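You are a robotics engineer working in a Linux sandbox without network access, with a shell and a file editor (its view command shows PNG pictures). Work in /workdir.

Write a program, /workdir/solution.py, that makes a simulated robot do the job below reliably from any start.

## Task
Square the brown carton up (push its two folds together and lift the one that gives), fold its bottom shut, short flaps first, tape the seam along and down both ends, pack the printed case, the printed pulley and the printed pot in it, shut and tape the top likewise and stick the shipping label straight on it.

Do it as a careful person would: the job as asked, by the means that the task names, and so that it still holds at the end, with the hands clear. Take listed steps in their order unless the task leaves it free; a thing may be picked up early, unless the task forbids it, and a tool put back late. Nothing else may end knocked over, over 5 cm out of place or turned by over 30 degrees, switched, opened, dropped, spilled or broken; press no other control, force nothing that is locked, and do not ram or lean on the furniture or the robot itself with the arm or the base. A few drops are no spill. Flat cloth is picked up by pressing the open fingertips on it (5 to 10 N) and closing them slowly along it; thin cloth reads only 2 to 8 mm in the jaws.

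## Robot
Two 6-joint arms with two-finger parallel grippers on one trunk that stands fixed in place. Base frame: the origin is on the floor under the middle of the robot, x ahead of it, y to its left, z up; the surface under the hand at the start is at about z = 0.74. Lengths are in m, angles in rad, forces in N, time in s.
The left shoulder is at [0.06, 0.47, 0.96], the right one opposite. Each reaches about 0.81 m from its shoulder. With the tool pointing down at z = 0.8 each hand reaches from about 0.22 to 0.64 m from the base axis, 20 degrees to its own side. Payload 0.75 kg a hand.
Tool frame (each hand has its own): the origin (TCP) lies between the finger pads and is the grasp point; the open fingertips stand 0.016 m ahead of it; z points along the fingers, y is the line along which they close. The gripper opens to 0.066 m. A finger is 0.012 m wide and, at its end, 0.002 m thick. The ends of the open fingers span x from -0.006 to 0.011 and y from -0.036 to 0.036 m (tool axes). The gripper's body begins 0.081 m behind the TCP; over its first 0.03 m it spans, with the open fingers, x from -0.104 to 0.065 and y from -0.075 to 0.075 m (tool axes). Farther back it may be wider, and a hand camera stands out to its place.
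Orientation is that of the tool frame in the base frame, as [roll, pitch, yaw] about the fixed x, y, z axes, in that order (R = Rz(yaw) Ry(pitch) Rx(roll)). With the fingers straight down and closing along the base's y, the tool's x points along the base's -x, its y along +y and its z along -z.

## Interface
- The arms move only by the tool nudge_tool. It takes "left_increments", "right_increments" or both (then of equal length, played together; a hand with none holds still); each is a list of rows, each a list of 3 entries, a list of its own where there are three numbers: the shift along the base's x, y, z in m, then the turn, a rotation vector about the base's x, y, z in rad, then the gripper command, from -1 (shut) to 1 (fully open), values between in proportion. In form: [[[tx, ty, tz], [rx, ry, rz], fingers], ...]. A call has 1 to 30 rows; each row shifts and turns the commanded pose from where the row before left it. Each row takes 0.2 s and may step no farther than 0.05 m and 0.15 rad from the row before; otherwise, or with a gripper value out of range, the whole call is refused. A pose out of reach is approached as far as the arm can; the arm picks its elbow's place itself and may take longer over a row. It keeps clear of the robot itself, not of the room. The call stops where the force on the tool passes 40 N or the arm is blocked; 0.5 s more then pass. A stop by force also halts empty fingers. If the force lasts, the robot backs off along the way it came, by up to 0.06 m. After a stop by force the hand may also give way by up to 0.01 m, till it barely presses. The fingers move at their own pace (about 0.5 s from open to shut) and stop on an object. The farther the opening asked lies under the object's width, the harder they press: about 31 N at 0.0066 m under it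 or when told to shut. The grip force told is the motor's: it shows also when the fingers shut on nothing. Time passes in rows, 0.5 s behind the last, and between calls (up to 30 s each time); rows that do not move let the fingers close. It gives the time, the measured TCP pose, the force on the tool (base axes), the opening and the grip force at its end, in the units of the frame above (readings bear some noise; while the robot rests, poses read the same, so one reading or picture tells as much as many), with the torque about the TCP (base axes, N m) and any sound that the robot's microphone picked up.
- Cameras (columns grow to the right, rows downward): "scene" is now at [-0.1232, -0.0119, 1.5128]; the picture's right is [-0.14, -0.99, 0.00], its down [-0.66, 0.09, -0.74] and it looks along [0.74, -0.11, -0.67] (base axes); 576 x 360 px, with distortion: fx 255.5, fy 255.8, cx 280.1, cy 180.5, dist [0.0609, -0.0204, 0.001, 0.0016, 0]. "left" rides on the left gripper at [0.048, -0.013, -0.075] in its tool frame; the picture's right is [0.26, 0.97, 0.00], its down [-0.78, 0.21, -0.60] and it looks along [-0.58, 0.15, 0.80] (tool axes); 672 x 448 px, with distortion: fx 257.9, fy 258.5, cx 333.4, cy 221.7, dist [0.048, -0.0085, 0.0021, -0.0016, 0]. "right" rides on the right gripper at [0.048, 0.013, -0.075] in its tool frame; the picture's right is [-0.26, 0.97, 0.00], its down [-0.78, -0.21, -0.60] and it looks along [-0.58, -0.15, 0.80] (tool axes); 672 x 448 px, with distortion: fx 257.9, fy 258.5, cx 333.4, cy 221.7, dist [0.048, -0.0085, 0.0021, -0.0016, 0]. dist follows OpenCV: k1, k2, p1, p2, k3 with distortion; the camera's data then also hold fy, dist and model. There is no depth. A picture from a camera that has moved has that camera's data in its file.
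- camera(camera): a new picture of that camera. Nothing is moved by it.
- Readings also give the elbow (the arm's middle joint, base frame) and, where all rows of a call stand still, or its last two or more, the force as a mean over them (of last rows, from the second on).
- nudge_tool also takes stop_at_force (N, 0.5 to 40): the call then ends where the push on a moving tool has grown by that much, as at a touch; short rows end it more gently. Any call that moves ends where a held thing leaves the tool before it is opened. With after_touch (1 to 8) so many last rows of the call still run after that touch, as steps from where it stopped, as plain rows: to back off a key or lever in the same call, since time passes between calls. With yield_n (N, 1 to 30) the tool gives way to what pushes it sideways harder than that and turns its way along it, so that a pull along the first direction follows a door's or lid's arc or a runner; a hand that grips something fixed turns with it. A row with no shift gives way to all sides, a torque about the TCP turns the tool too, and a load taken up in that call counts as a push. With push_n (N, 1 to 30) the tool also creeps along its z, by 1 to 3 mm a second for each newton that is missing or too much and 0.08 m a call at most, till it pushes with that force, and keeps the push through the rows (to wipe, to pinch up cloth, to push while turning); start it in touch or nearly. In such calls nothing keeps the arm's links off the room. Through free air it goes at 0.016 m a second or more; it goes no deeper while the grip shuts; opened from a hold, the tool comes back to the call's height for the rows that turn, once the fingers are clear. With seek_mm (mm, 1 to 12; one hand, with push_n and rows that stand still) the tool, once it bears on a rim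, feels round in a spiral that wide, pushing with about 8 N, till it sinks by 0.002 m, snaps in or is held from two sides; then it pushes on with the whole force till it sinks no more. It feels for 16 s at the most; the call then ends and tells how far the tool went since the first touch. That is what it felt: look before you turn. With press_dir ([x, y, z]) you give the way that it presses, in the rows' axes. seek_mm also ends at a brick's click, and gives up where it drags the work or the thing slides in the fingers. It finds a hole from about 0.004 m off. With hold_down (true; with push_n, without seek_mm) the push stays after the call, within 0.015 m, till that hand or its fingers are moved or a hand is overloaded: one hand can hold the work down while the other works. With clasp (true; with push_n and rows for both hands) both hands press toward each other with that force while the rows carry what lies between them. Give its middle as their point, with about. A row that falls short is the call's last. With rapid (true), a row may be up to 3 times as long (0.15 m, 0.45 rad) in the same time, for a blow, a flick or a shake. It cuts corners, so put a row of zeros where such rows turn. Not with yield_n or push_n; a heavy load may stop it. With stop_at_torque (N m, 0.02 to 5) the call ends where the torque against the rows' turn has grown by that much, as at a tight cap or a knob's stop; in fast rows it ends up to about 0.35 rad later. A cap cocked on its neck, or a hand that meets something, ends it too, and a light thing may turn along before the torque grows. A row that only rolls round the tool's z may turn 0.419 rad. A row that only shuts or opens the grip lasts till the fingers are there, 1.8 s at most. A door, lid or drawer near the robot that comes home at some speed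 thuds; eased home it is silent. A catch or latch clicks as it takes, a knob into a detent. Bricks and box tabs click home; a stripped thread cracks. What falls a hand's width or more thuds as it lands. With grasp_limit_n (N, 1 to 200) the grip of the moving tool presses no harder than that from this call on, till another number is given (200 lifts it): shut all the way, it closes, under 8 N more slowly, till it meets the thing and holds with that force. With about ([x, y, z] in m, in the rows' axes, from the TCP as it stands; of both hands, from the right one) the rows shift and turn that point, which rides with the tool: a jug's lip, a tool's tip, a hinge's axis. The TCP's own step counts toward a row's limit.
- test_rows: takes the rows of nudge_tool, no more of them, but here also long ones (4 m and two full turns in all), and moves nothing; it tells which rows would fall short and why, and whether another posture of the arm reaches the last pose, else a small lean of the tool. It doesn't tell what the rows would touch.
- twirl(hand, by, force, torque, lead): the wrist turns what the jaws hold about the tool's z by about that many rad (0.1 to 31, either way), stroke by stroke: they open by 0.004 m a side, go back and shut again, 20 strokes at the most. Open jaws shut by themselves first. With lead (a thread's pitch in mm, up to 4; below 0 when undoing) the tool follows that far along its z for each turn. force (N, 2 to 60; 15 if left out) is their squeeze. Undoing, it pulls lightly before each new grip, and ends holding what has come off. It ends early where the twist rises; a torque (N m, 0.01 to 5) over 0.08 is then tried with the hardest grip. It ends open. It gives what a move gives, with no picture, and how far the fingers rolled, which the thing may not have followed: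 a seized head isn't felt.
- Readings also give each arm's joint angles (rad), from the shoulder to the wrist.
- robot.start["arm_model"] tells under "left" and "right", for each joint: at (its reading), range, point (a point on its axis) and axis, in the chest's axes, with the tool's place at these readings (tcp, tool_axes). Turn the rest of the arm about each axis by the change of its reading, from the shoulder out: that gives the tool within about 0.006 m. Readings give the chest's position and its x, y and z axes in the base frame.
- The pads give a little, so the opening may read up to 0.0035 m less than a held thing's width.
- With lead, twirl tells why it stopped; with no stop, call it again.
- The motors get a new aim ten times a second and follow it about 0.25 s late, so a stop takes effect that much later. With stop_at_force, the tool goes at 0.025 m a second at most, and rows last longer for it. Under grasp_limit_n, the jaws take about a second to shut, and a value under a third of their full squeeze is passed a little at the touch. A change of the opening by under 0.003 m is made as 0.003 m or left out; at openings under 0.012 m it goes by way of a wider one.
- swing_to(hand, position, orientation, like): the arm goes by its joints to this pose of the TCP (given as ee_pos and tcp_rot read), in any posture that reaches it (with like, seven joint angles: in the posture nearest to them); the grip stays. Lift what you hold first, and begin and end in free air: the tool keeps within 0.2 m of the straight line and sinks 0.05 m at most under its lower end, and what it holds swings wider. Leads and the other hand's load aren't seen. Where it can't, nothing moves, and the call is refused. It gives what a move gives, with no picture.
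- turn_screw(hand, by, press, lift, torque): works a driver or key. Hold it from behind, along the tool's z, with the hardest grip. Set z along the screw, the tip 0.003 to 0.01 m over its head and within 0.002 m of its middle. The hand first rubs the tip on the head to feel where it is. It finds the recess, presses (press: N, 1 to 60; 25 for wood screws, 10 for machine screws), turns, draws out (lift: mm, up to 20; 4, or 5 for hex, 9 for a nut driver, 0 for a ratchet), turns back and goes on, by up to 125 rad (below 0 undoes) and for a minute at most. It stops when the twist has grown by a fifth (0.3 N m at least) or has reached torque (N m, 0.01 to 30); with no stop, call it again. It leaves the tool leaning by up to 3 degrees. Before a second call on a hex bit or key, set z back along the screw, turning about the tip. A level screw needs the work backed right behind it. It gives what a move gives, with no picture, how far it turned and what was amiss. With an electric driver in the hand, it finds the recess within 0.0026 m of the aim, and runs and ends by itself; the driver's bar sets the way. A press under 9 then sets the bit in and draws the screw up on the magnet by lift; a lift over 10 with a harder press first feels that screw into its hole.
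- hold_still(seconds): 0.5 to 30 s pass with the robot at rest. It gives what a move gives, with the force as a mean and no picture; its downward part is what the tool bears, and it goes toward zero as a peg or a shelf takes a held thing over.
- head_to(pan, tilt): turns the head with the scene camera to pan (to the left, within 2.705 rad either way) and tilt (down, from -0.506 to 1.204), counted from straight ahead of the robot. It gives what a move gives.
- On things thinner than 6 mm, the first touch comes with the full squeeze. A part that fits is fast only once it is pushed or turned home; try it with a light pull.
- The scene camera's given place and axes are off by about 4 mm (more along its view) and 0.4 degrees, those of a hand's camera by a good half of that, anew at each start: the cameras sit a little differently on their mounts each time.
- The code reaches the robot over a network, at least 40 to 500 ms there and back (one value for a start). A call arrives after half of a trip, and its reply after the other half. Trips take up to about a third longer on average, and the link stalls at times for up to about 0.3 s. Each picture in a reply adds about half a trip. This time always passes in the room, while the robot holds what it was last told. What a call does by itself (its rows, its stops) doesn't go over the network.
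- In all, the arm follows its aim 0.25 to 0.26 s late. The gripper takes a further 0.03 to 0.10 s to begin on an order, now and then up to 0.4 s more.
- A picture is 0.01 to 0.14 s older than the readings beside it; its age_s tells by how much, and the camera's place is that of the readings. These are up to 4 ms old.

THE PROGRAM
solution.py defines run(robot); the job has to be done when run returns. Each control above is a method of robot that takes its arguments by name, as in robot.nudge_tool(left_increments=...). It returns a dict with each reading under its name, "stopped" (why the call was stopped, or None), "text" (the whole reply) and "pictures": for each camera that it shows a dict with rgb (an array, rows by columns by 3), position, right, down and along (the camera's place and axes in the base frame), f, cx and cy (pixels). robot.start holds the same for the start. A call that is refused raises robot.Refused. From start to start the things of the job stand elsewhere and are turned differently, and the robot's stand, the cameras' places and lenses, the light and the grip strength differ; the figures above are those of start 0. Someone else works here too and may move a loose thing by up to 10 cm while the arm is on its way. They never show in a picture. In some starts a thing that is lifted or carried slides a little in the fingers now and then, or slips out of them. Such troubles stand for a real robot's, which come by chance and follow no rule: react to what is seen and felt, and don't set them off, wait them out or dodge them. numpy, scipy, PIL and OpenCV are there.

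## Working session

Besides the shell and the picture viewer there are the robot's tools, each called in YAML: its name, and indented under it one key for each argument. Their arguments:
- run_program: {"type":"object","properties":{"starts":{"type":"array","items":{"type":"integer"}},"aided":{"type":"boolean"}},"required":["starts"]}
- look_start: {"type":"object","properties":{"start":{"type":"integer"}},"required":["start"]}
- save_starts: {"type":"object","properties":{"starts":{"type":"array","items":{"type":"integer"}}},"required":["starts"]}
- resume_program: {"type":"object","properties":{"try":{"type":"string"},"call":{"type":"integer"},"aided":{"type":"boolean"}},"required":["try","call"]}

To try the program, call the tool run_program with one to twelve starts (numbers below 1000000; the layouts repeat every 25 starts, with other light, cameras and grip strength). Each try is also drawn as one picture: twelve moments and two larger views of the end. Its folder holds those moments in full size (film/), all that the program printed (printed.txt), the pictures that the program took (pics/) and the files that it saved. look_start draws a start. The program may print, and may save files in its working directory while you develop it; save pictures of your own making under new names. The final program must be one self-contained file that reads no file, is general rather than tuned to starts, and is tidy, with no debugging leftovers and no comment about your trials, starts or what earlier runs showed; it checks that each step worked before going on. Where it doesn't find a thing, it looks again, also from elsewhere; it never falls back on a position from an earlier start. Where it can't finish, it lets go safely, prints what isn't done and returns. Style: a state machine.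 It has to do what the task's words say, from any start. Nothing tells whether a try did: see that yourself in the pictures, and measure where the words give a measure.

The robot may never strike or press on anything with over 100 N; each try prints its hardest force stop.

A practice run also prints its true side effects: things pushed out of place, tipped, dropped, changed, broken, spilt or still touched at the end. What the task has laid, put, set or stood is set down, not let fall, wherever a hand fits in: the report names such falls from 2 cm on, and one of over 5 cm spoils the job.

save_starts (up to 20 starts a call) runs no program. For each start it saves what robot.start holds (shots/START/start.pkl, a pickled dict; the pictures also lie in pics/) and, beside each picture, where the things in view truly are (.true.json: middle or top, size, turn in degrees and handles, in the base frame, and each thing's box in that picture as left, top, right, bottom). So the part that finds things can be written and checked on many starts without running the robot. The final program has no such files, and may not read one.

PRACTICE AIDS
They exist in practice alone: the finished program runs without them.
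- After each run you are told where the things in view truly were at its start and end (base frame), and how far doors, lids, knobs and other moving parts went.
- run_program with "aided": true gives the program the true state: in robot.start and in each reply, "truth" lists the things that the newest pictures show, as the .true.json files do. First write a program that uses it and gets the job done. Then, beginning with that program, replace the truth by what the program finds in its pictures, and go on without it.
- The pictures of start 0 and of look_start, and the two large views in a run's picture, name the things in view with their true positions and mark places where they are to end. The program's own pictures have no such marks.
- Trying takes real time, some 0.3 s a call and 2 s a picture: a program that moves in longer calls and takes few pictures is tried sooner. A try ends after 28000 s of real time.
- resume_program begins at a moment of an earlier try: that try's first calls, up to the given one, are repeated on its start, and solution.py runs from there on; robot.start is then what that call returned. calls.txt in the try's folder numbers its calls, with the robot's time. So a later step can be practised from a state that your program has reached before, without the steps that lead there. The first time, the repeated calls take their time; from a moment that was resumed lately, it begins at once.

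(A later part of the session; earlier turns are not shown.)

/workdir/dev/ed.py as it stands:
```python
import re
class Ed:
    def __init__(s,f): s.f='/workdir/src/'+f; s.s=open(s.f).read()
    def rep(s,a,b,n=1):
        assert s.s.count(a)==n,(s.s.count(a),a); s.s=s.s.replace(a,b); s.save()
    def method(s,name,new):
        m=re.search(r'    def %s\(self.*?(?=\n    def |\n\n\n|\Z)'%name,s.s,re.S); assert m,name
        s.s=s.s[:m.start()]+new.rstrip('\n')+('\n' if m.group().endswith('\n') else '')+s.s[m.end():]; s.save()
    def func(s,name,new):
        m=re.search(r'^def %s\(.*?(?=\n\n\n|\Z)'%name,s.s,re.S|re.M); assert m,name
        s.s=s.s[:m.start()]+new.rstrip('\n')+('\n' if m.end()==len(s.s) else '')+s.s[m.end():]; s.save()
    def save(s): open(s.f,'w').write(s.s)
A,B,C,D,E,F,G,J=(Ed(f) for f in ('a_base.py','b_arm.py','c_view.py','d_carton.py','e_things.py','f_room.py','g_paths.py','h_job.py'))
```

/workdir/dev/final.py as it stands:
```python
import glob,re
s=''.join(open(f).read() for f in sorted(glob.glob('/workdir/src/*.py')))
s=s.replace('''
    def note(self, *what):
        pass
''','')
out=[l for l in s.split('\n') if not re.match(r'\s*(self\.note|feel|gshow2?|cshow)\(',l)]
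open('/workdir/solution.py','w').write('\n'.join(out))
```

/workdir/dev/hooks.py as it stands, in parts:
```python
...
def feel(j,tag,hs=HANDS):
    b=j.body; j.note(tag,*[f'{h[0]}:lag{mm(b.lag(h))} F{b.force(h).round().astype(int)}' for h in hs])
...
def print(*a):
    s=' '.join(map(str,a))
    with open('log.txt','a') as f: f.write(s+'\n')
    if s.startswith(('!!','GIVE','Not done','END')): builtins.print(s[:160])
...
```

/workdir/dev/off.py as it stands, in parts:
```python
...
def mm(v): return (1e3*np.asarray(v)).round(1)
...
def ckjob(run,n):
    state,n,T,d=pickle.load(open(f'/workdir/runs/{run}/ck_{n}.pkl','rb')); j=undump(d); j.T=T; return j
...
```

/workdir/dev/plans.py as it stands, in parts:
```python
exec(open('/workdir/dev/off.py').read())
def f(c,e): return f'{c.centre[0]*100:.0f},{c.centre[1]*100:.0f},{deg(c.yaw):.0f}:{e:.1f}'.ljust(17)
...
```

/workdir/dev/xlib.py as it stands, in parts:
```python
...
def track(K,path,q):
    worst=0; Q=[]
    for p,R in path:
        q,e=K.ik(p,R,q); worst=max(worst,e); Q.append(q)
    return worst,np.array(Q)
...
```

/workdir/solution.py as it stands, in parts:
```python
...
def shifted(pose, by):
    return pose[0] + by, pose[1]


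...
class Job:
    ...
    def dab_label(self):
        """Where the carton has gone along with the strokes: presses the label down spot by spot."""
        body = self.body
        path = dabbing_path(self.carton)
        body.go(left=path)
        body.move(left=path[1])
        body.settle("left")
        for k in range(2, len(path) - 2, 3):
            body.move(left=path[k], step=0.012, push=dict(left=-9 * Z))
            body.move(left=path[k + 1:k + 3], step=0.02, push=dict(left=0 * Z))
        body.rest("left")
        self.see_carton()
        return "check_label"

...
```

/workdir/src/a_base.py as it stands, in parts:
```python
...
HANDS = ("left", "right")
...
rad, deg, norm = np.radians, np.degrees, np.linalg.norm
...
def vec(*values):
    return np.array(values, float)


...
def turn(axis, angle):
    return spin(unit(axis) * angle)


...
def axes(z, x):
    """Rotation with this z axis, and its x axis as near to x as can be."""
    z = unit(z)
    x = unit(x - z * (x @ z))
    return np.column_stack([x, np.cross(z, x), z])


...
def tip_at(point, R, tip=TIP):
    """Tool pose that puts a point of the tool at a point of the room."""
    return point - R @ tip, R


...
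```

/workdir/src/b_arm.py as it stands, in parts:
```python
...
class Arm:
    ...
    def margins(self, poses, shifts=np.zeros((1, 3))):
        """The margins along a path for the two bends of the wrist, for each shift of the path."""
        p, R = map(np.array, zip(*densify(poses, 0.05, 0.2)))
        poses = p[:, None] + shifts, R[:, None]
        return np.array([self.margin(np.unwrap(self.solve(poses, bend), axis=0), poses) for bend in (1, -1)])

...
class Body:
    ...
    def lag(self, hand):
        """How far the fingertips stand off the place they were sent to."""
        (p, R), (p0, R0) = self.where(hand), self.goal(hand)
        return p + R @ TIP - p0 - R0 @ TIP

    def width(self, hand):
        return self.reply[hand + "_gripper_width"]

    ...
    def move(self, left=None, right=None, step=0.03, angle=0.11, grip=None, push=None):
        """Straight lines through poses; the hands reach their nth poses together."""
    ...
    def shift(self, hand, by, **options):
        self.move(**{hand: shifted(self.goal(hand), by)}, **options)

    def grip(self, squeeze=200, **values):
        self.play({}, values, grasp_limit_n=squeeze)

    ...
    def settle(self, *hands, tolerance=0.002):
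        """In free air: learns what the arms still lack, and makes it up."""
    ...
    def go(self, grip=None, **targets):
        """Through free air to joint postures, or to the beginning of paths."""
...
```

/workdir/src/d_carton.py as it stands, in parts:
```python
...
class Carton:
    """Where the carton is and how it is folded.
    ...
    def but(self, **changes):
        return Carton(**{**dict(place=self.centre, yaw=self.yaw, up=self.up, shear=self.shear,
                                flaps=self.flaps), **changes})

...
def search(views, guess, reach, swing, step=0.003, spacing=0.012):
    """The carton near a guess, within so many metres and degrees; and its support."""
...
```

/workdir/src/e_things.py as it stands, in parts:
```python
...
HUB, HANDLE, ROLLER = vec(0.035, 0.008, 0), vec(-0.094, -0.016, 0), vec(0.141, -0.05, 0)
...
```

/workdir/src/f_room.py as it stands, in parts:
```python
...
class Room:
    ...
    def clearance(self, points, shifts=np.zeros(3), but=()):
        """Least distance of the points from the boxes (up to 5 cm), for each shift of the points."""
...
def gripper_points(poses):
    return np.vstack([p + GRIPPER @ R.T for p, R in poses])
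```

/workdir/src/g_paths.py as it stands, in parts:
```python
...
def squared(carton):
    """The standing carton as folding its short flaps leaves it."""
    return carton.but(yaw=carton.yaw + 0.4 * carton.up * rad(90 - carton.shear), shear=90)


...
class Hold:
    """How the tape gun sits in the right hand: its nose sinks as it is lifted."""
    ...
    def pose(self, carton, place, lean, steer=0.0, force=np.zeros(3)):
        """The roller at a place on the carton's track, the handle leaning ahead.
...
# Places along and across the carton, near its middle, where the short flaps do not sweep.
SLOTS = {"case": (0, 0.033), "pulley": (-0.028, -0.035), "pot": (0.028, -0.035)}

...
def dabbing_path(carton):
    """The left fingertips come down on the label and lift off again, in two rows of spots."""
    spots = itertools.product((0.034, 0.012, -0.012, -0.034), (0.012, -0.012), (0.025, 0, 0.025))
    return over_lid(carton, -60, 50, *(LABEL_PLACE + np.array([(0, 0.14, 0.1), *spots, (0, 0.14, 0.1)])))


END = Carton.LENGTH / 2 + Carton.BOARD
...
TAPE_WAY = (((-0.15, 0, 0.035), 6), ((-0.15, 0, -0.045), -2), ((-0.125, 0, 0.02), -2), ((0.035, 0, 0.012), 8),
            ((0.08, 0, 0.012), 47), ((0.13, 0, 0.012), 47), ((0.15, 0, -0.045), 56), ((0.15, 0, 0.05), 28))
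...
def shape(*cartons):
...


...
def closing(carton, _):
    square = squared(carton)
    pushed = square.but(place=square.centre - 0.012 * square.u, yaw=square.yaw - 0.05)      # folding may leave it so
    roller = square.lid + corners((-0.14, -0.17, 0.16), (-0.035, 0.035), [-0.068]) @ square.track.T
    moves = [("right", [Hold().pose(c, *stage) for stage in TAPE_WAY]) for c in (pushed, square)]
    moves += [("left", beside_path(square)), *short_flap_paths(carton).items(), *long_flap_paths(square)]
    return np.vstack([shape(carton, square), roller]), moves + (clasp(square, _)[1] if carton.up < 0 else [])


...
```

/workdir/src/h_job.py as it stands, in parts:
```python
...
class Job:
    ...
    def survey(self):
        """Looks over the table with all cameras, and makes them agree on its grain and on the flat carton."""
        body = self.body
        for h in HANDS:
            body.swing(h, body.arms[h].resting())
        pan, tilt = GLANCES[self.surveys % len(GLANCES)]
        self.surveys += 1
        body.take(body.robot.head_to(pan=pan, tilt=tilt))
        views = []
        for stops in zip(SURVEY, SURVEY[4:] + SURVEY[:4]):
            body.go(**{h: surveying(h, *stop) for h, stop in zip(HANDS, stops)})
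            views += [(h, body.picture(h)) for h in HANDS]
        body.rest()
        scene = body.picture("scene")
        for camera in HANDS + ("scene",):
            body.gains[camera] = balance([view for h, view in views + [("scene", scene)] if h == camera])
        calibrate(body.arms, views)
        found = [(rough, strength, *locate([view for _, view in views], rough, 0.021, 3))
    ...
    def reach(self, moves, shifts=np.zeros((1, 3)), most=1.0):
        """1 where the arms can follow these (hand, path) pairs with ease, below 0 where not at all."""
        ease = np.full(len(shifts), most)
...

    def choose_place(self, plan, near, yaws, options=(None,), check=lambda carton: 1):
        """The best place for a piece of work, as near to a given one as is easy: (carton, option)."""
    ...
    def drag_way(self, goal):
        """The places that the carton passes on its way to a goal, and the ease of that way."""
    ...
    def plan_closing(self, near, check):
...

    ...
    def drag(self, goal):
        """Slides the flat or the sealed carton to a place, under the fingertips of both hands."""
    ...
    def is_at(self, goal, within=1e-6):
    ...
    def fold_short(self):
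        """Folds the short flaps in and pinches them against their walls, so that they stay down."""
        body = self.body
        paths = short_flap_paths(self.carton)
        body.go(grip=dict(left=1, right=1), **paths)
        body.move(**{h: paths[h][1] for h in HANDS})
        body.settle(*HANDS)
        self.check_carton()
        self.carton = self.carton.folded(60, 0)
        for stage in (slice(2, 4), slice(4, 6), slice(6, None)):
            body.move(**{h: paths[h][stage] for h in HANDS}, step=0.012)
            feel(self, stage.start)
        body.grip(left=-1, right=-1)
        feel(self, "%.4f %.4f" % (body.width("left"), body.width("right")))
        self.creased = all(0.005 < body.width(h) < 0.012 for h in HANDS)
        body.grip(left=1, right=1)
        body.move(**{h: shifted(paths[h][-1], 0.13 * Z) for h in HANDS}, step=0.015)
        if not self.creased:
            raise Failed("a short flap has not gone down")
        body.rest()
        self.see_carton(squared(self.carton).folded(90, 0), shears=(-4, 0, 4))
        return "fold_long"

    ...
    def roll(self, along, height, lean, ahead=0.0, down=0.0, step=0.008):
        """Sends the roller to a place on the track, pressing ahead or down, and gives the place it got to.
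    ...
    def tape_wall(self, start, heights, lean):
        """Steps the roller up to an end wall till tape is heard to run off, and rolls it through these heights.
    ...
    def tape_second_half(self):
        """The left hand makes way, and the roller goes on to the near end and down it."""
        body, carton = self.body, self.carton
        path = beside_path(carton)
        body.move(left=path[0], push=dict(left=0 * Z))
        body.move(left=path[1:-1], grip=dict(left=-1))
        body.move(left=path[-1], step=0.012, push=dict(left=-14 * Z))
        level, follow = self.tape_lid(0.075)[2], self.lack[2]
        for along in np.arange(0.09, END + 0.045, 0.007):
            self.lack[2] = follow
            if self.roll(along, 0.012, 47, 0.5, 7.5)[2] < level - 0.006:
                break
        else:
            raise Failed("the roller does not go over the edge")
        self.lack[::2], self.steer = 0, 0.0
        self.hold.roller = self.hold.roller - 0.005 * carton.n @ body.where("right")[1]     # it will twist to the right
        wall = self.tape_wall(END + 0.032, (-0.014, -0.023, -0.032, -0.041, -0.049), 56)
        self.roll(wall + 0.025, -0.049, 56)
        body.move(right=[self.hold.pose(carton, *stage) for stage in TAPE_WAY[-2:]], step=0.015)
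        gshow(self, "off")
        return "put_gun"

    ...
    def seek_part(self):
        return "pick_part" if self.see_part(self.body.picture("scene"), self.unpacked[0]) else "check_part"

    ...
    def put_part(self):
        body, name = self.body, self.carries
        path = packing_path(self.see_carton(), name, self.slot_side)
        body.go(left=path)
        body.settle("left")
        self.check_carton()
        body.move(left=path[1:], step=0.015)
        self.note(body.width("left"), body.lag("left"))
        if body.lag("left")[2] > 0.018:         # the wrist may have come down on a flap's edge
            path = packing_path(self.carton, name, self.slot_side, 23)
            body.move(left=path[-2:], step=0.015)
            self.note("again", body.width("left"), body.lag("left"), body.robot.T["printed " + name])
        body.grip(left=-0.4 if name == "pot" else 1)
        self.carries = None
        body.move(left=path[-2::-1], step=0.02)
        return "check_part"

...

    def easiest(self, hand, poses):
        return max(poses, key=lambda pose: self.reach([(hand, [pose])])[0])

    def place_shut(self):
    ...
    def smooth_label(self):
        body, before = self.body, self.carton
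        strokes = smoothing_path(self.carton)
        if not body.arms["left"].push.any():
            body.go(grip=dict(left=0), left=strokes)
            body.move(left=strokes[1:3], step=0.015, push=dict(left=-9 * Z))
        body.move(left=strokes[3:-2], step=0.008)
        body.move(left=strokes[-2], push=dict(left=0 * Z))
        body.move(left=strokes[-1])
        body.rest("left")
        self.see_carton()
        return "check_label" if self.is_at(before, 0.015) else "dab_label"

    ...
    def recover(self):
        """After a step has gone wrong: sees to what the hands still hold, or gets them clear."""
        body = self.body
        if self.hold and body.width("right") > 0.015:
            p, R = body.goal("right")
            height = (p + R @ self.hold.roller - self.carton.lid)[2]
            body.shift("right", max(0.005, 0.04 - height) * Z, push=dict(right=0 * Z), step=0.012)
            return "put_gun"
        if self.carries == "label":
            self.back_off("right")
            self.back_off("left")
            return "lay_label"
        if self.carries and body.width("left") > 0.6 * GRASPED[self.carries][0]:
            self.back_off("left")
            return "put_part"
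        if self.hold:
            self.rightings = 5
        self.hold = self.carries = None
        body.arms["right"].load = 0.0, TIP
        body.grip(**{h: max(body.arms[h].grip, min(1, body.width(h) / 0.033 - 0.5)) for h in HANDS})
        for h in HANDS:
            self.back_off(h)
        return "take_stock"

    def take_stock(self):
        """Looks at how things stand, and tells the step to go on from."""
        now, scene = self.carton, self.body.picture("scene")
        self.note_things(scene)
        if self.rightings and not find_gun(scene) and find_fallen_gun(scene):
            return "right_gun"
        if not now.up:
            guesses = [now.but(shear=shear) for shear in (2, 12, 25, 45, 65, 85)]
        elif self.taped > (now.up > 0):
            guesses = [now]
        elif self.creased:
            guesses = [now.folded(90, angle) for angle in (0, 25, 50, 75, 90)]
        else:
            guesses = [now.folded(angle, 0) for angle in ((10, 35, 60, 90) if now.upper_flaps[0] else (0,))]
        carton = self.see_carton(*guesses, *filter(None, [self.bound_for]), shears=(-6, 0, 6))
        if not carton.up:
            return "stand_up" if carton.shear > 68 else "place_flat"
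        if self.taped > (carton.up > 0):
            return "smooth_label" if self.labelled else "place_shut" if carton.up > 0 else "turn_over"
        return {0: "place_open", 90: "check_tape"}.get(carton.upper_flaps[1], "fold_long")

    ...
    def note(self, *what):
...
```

```bash
cd /workdir; cat > /tmp/t5.py <<'E'
exec(open('/workdir/dev/off.py').read())
import re
P=re.compile(r'C\[ *(-?\d+) +(-?\d+)\]y(-?\d+)s(\d+)')
rows=[]
for log in sorted(glob.glob('runs/1[3-5]*/log.txt')):
    L=open(log).read().splitlines(); last=None; st=None; goal=None; mid=None; pre=None
    for l in L:
        if l.startswith('=='):
            st=l.split()[-1]
            if st=='fold_short': pre=seen
            if st=='fold_long': mid=seen
            continue
        m=P.search(l)
        if not m: continue
        v=np.array(list(map(float,m.groups())))
        if ' goal ' in l and st=='place_open': goal=v; seen=v
        if ' see ' in l: seen=v
        if ' seam ' in l and goal is not None:
            rows.append((log.split('/')[1],' T' in l.split('B')[-1] ,goal,v)); goal=None
for top in (False,True):
    d=np.array([r[3]-r[2] for r in rows if r[1]==top]); g=np.array([r[2] for r in rows if r[1]==top])
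    sq=0.4*(1 if top else -1)*(90-g[:,3]); d[:,2]-=sq
    print(top,len(d),'med',np.median(d,0),'p5',np.percentile(d,5,axis=0),'p95',np.percentile(d,95,axis=0))
print([ (r[0],r[2][:3],(r[3]-r[2])[:3]) for r in rows if r[1] and (r[3]-r[2])[2]<-4])
E
OMP_NUM_THREADS=1 python3 /tmp/t5.py
cat > /tmp/t6.py <<'E'
exec(open('/workdir/dev/off.py').read())
j=ckjob('148_start205',353); a=j.body.arms['right']; K=j.carton.but(shear=90)
for c,y in (((0.38,0),-25),((0.366,0),-32),((0.37,0),-29)):
    k=K.but(place=vec(*c,K.centre[2]),yaw=rad(y))
    print(c,y,[ '%d:%.2f'%(l,a.margins([Hold().pose(k,(0.15,0,-0.049),l)]).max()) for l in (56,53,50,47,44,40)], ['%d:%.2f'%(pv,a.margins([Hold(pv).pose(k,(0.15,0,-0.049),56)]).max()) for pv in (44,48,52,56,60)])
src=open('src/g_paths.py').read()
for back,tw in ((0.012,0.05),(0.014,0.09),(0.014,0.12)):
    s=re.search(r'^def closing.*?(?=\n\n\n)',src,re.S|re.M).group().replace('0.012 *','%g *'%back).replace('- 0.05)','- %g)'%tw) if (re:=__import__('re')) else 0
    exec(s)
    t=time.time(); g,_=j.plan_closing(j.carton,lambda c:j.drag_way(c)[1]+0.5); pts,mv=closing(g,None)
    print(back,tw,mm(g.centre),deg(g.yaw),[round(float(j.reach([m])[0]),2) for m in mv],j.room.clearance(np.vstack([pts]+[gripper_points(p) for _,p in mv])),j.drag_way(g)[1],time.time()-t)
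print({k:(mm(v[0]) if hasattr(v[0],'shape') else v) for k,v in j.room.boxes.items()}, j.room.front)
E
OMP_NUM_THREADS=1 python3 /tmp/t6.py
```

```text
False 34 med [-1.5  1.  -2.1 10. ] p5 [-6.05 -7.35 -5.34  5.65] p95 [ 4.7  12.35  3.15 13.35]
True 36 med [-4.5  2.  -2.7  2. ] p5 [-13.    -6.25 -11.    -2.  ] p95 [ 4.25 10.    0.3  10.25]
[('130_start30', array([370.,  20., -25.]), array([-17.,   5.,  -6.])), ('133_start39', array([385., -69., -25.]), array([-3.,  2., -8.])), ('133_start39', array([420., -80., -25.]), array([-4.,  8., -5.])), ('136_start44', array([376., -55., -25.]), array([-6., -3., -6.])), ('148_start200', array([359., -64., -21.]), array([ 1., -1., -6.]))]
(0.38, 0) -25 ['56:0.34', '53:0.39', '50:0.44', '47:0.48', '44:0.53', '40:0.59'] ['44:0.43', '48:0.39', '52:0.34', '56:0.24', '60:0.10']
(0.366, 0) -32 ['56:-0.15', '53:-0.08', '50:-0.02', '47:0.05', '44:0.12', '40:0.21'] ['44:0.12', '48:-0.02', '52:-0.15', '56:-0.28', '60:-0.42']
(0.37, 0) -29 ['56:0.07', '53:0.13', '50:0.19', '47:0.25', '44:0.32', '40:0.40'] ['44:0.30', '48:0.20', '52:0.07', '56:-0.07', '60:-0.20']
0.012 0.05 [380.   0. 794.] -25.0 [0.82, 0.88, 0.42, 1.0, 1.0, 0.69, 0.74, 0.71, 1.0] 0.006229708413188824 1 0.30745840072631836
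0.014 0.09 [360. -20. 794.] -25.726645447169997 [0.43, 1.0, 0.27, 1.0, 1.0, 0.5, 0.82, 0.51, 1.0] 0.008713133391721369 1 0.2928781509399414
0.014 0.12 [360. -50. 794.] -25.726645447169997 [1.0, 1.0, 0.31, 1.0, 1.0, 0.61, 1.0, 0.61, 1.0] 0.0055772794936917655 1 0.28426575660705566
{'trunk': array([-25.,   0.,   0.]), 'leaflet': array([798.,   0.,   0.]), 'gun handle': array([ 362. , -389.2,    0. ]), 'gun roll': array([ 466.2, -309.5,    0. ]), 'gun roller': array([ 587. , -313.3,    0. ]), 'feeder': array([ 588.9, -152.7,    0. ]), 'label': array([ 563., -150.,    0.]), 'board': array([507.5, 386.2,   0. ])} 0.21800000000000008
```

```bash
cd /workdir; grep -n "HUB\b" src/e_things.py | head -3; grep -n "^ROLLER\|^HANDLE\|^HUB\|ROLLER," src/e_things.py | head; cat > /tmp/t6.py <<'E'
exec(open('/workdir/dev/off.py').read())
import re
K=Carton((0.4,0),0,1,90)
for lean in (56,52,48,44):
    G_=axes(-K.n,-Z*np.cos(rad(lean))+K.u*np.sin(rad(lean)))
    r=K.lid+K.track@vec(END+0.014,0,-0.049)
    hub=(r+G_@(HUB-ROLLER)-K.lid)@K.track
    print(lean,mm(hub),mm(norm((hub-vec(END,0,0))[::2])))
src=open('src/g_paths.py').read()
seen=set()
for log in sorted(glob.glob('runs/1[2-5]*/log.txt'))[::-1]:
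    run=log.split('/')[1]; lay=int(run.split('start')[1])%25
    L=[l for l in open(log) if l.startswith('==')]
    k=[i for i in range(1,len(L)) if 'check_part' in L[i-1] and 'place_open' in L[i]]
    if not k or lay in seen: continue
    try: j=ckjob(run,int(re.match(r'== #(\d+)',L[k[-1]])[1]))
    except Exception as e: continue
    if j.unpacked: continue
    seen.add(lay); out=[]
    for back,tw in ((0.012,0.05),(0.014,0.11)):
        exec(re.search(r'^def closing.*?(?=\n\n\n)',src,re.S|re.M).group().replace('0.012 *','%g *'%back).replace('- 0.05)','- %g)'%tw))
        g,_=j.plan_closing(j.carton,lambda c:j.drag_way(c)[1]+0.5); pts,mv=closing(g,None)
        sq=squared(g); bad=sq.but(place=sq.centre-0.014*sq.u,yaw=sq.yaw-0.11)
        e=[float(j.reach([m])[0]) for m in mv]
        out.append('%s y%.0f %s gun%.2f rest%.2f clr%.0f'%(mm(g.centre[:2]),deg(g.yaw),'stay' if j.is_at(g) else 'tow ',j.reach([("right",[Hold().pose(bad,*s) for s in TAPE_WAY])])[0],min(e[1:]),1e3*j.room.clearance(np.vstack([pts]+[gripper_points(p) for _,p in mv]))))
    print(lay,' | '.join(out) if out[0]!=out[1] else 'same '+out[0])
E
OMP_NUM_THREADS=1 timeout 500 python3 /tmp/t6.py
```

```text
12:HUB, HANDLE, ROLLER = vec(0.035, 0.008, 0), vec(-0.094, -0.016, 0), vec(0.141, -0.05, 0)
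59:        if long_hub < 0.026 < long_handle and abs(norm((hub - handle)[:2]) - norm(HUB - HANDLE)) < 0.015:
60:            yaw = bearing(hub - handle) - bearing(HUB - HANDLE)
12:HUB, HANDLE, ROLLER = vec(0.035, 0.008, 0), vec(-0.094, -0.016, 0), vec(0.141, -0.05, 0)
56 [182.9   0.   58.4] 90.7
52 [175.3   0.   62. ] 87.5
48 [167.5   0.   65. ] 84.5
44 [159.4   0.   67.5] 81.7
14 same [440. -80.] y-30 tow  gun1.00 rest1.00 clr29
6 same [420. -60.] y-25 tow  gun1.00 rest0.80 clr16
5 [380.   0.] y-25 tow  gun-0.45 rest0.42 clr6 | [360. -50.] y-26 tow  gun1.00 rest0.31 clr6
0 same [440. -80.] y-30 tow  gun1.00 rest1.00 clr50
24 same [450. -90.] y-30 tow  gun1.00 rest1.00 clr50
2 same [430. -70.] y-28 tow  gun1.00 rest1.00 clr41
1 same [430. -90.] y-25 tow  gun1.00 rest1.00 clr46
15 same [450. -90.] y-30 tow  gun1.00 rest0.89 clr50
18 same [420. -60.] y-25 tow  gun1.00 rest0.88 clr13
23 same [430. -80.] y-30 tow  gun1.00 rest0.95 clr17
22 same [440. -80.] y-30 tow  gun1.00 rest1.00 clr16
21 same [410. -90.] y-25 tow  gun1.00 rest0.83 clr13
20 same [430. -70.] y-29 tow  gun1.00 rest0.99 clr50
19 same [420. -70.] y-24 tow  gun1.00 rest0.90 clr14
7 same [440. -80.] y-30 tow  gun1.00 rest1.00 clr44
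17 same [430. -80.] y-27 tow  gun1.00 rest1.00 clr33
16 same [430. -80.] y-30 tow  gun1.00 rest1.00 clr50
13 same [430. -80.] y-30 tow  gun1.00 rest0.95 clr16
12 same [440. -80.] y-30 tow  gun1.00 rest1.00 clr50
11 same [430. -80.] y-30 tow  gun1.00 rest1.00 clr44
10 same [430. -80.] y-27 tow  gun1.00 rest1.00 clr47
9 same [440. -80.] y-30 tow  gun1.00 rest1.00 clr50
8 same [430. -70.] y-30 tow  gun1.00 rest1.00 clr50
4 same [430. -90.] y-25 tow  gun1.00 rest1.00 clr36
3 same [430. -90.] y-26 tow  gun1.00 rest1.00 clr32
```

```bash
cd /workdir; sed -n 227,234p runs/148_start205/log.txt | cut -c1-260; grep -l "short flap has not" runs/1[0-5]*/log.txt | tail -12; for f in $(grep -l "short flap has not" runs/1[0-5]*/log.txt | tail -6); do echo $f; grep -m1 -B3 "short flap has not" $f | cut -c1-260; done; grep -n "PART_SIZES =" -A1 src/e_things.py
```

```text
== #366 t=665 fold_short
#373 check 0.966  T:[378   0 792] y156 s88 u_z0.00 v_z1.00 B90/90/?/?
#374 2 l:lag[-2 -1  6] F[-7 11  4] r:lag[ 9 -6  6] F[-12 -15   2]  T:[377   1 793] y156 s88 u_z-0.00 v_z1.00 B90/90/?/? T23/25/-1/0
#375 4 l:lag[ 4 -4 10] F[ 1 -4  8] r:lag[0 3 4] F[3 1 7]  T:[377   1 792] y156 s88 u_z0.00 v_z1.00 B90/90/90/? T88/78/-1/0
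#376 6 l:lag[ 5 -3  8] F[ 3 -2  7] r:lag[2 2 4] F[2 2 7]  T:[377   1 793] y156 s88 u_z-0.00 v_z1.00 B90/90/90/90 T127/120/-1/?
#377 0.0079 0.0086 l:lag[ 1 -3  4] F[0 1 7] r:lag[ 2  0 -1] F[-10  -7   4]  T:[376   0 793] y154 s88 u_z-0.00 v_z1.00 B90/90/90/90 T172/172/-1/?
#382 see C[368  -4]y-28s88 0.606 
== #382 t=700 fold_long
runs/137_start49/log.txt
runs/137_start49/log.txt
#405 4 l:lag[ 5 -1  9] F[ 3 -2  7] r:lag[-1  1  6] F[1 0 8]  T:[450 -88 792] y149 s89 u_z-0.00 v_z1.00 B90/90/90/90 T88/83/-0/1
#406 6 l:lag[8 2 8] F[ 4 -2  7] r:lag[ 0  7 23] F[-20 -10  19]  T:[453 -85 792] y151 s89 u_z0.00 v_z1.00 B90/90/90/90 T105/123/-0/1
#407 0.0083 0.0427 l:lag[8 4 0] F[1 4 4] r:lag[-2 15 24] F[-13  -3  18]  T:[459 -82 792] y152 s89 u_z-0.00 v_z1.00 B90/90/90/90 T107/172/-0/1
!! FAILED 409 fold_short a short flap has not gone down
7:PART_SIZES = {"case": (0.081, 0.053, 0.028), "pulley": (0.052, 0.052, 0.03), "pot": (0.054, 0.054, 0.04)}
8-PART_GIRTH = {"case": (0.001, 0.027), "pulley": (0.001, 0.019), "pot": (0.012, 0.036)}    # heights of full width
```

```bash
cd /workdir; cp -r src /tmp/src_v2; cat > /tmp/e.py <<'E'
exec(open('/workdir/dev/ed.py').read())
G.rep('"pulley": (-0.028, -0.035), "pot": (0.028, -0.035)}','"pulley": (-0.034, -0.035), "pot": (0.021, -0.035)}')
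G.rep('''    pushed = square.but(place=square.centre - 0.012 * square.u, yaw=square.yaw - 0.05)      # folding may leave it so
''','''    back, twist = (0.014, 0.11) if carton.up > 0 else (0.012, 0.05)         # how far folding may push it
    pushed = square.but(place=square.centre - back * square.u, yaw=square.yaw - twist)
''')
G.s=G.s.rstrip('\n')+'''


def dabbing(carton, _):
    return shape(carton), [("left", dabbing_path(carton))]
'''; G.save()
J.rep('''        body.grip(left=-1, right=-1)
        feel(self, "%.4f %.4f" % (body.width("left"), body.width("right")))
        self.creased = all(0.005 < body.width(h) < 0.012 for h in HANDS)
''','''        deep = {h: body.lag(h)[2] < 0.016 for h in HANDS}       # bent that far, a flap stays down without a full pinch
        body.grip(left=-1, right=-1)
        feel(self, "%.4f %.4f" % (body.width("left"), body.width("right")))
        self.creased = all(body.width(h) > 0.005 and (body.width(h) < 0.012 or deep[h]) for h in HANDS)
''')
J.rep('''        wall = self.tape_wall(END + 0.032, (-0.014, -0.023, -0.032, -0.041, -0.049), 56)
        self.roll(wall + 0.025, -0.049, 56)
        body.move(right=[self.hold.pose(carton, *stage) for stage in TAPE_WAY[-2:]], step=0.015)
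''','''        lean = max((56, 52, 48), key=lambda lean: self.reach(
            [("right", [self.hold.pose(carton, TAPE_WAY[-2][0], lean)])], most=-0.25)[0])
        wall = self.tape_wall(END + 0.032, (-0.014, -0.023, -0.032, -0.041, -0.049), lean)
        self.roll(wall + 0.025, -0.049, lean)
        body.move(right=[self.hold.pose(carton, TAPE_WAY[-2][0], lean), self.hold.pose(carton, *TAPE_WAY[-1])],
                  step=0.015)
''')
J.rep('''    def easiest(self, hand, poses):
        return max(poses, key=lambda pose: self.reach([(hand, [pose])])[0])
''','''    def easiest(self, hand, poses, enough=1.0):
        return max(poses, key=lambda pose: self.reach([(hand, [pose])], most=enough)[0])
''')
J.rep('''            height = (p + R @ self.hold.roller - self.carton.lid)[2]
            body.shift("right", max(0.005, 0.04 - height) * Z, push=dict(right=0 * Z), step=0.012)
''','''            roller = p + R @ self.hold.roller
            roller[2] = max(roller[2] + 0.005, self.carton.lid[2] + 0.04)
            lifted = [tip_at(roller, turn(self.carton.n, a) @ R, self.hold.roller) for a in (0, 0.25, -0.25, 0.5, -0.5)]
            body.move(right=self.easiest("right", lifted, -0.25), push=dict(right=0 * Z), step=0.012)
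''')
J.rep('''        body = self.body
        path = dabbing_path(self.carton)
''','''        body = self.body
        goal = self.choose_place(dabbing, self.carton, np.arange(-40, 11, 10),
                                 check=lambda carton: self.drag_way(carton)[1] + 0.5)[0]
        self.note("goal", goal)
        if not self.is_at(goal):
            self.drag(goal)
        path = dabbing_path(self.carton)
''')
J.rep('''return "smooth_label" if self.labelled''','''return "dab_label" if self.labelled''')
J.rep('''        if not body.arms["left"].push.any():
            body.go(grip=dict(left=0), left=strokes)
            body.move(left=strokes[1:3], step=0.015, push=dict(left=-9 * Z))
''','')
J.rep('''        body.go(left=path)
        body.move(left=path[1])
        body.settle("left")
        for k in range(2''','''        body.go(grip=dict(left=0), left=path)
        body.move(left=path[1])
        body.settle("left")
        for k in range(2''')
E
python3 /tmp/e.py; grep -n "body.shift\|self.shift\|def shift" src/*.py; grep -n "def tip_at" -A6 src/*.py
cat > /tmp/t6.py <<'E'
exec(open('/workdir/dev/off.py').read())
import re
j=ckjob('148_start205',353); a=j.body.arms['right']; K=j.carton.but(shear=90); j.hold=Hold()
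for c,y in (((0.38,0),-25),((0.366,0),-32),((0.36,0),-34)):
  for pv in (48,52,58):
    j.hold=Hold(pv); carton=K.but(place=vec(*c,K.centre[2]),yaw=rad(y))
    lean = max((56, 52, 48), key=lambda lean: j.reach([("right", [j.hold.pose(carton, TAPE_WAY[-2][0], lean)])], most=-0.25)[0])
    p,R=j.hold.pose(carton,(0.15,0,-0.02),lean); roller=p+R@j.hold.roller; roller[2]=carton.lid[2]+0.04
    lifted = [tip_at(roller, turn(carton.n, a) @ R, j.hold.roller) for a in (0, 0.25, -0.25, 0.5, -0.5)]
    b=j.easiest("right",lifted,-0.25)
    print(c,y,pv,lean,[i for i,l in enumerate(lifted) if l is b],[round(float(j.reach([("right",[l])])[0]),2) for l in lifted])
L=[l for l in open('runs/148_start200/log.txt') if l.startswith('==')]
j=ckjob('148_start200',int(re.match(r'== #(\d+)',[l for l in L if 'take_label' in l][-1])[1]))
print(mm(j.carton.centre),deg(j.carton.yaw),j.taped)
for c,y in ((j.carton.centre[:2],-20),((0.443,-0.176),-35),((0.48,-0.15),-45)):
    j.carton=j.carton.but(place=vec(*c,j.carton.centre[2]),yaw=rad(y)); t=time.time()
    g=j.choose_place(dabbing, j.carton, np.arange(-40, 11, 10),check=lambda carton: j.drag_way(carton)[1] + 0.5)[0]
    print(c,y,j.reach(dabbing(j.carton,0)[1]),'->',mm(g.centre),deg(g.yaw),j.reach(dabbing(g,0)[1]),j.drag_way(g)[1],time.time()-t)
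E
OMP_NUM_THREADS=1 timeout 500 python3 /tmp/t6.py
```

```text
src/a_base.py:76:def shifted(pose, by):
src/b_arm.py:231:    def shift(self, hand, by, **options):
src/a_base.py:71:def tip_at(point, R, tip=TIP):
src/a_base.py-72-    """Tool pose that puts a point of the tool at a point of the room."""
src/a_base.py-73-    return point - R @ tip, R
src/a_base.py-74-
src/a_base.py-75-
src/a_base.py-76-def shifted(pose, by):
src/a_base.py-77-    return pose[0] + by, pose[1]
(0.38, 0) -25 48 56 [0] [1.0, 1.0, 1.0, 1.0, 0.23]
(0.38, 0) -25 52 56 [0] [1.0, 1.0, 0.44, 1.0, -0.24]
(0.38, 0) -25 58 56 [0] [0.09, 0.78, -0.59, 1.0, -1.22]
(0.366, 0) -32 48 56 [1] [-0.74, 0.31, -1.65, 1.0, -2.37]
(0.366, 0) -32 52 48 [1] [-0.83, 0.28, -1.82, 1.0, -2.65]
(0.366, 0) -32 58 48 [3] [-1.85, -0.74, -2.84, 0.43, -3.67]
(0.36, 0) -34 48 48 [1] [-0.82, 0.41, -1.89, 1.0, -2.77]
(0.36, 0) -34 52 48 [3] [-1.5, -0.27, -2.58, 1.0, -3.45]
(0.36, 0) -34 58 48 [3] [-2.51, -1.28, -3.59, 0.03, -4.47]
[433.1 -84.3 794. ] -32.34374304513257 2
[ 0.43 -0.08] -20 [1.] -> [433.1 -84.3 794. ] -20.0 [1.] 1 0.3291432857513428
(0.443, -0.176) -35 [-3.33] -> [370. -70. 794.] -35.0 [1.] 1 0.3299095630645752
(0.48, -0.15) -45 [-4.24] -> [380. -40. 794.] -45.0 [1.] 0.9800699683942524 0.33063292503356934
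```

```bash
cd /workdir; cat > /tmp/e.py <<'E'
exec(open('/workdir/dev/ed.py').read())
J.rep('for a in (0, 0.25, -0.25, 0.5, -0.5)]','for a in (0, 0.25, 0.5)]')
B.rep('''    def shift(self, hand, by, **options):
        self.move(**{hand: shifted(self.goal(hand), by)}, **options)

''','')
J.rep('''"""Where the carton has gone along with the strokes: presses the label down spot by spot."""''','''"""Where strokes have not done it, for the carton went along: presses the label down spot by spot."""''')
E
python3 /tmp/e.py; python3 dev/final.py; cp solution.py dev/final_v3.py; diff dev/final_v2.py dev/final_v3.py | grep '^[<>]' | wc -l; awk 'length>120' solution.py | head; python3 -m pyflakes solution.py 2>&1 | head -5
```

```text
47
python3.13: No module named pyflakes
```

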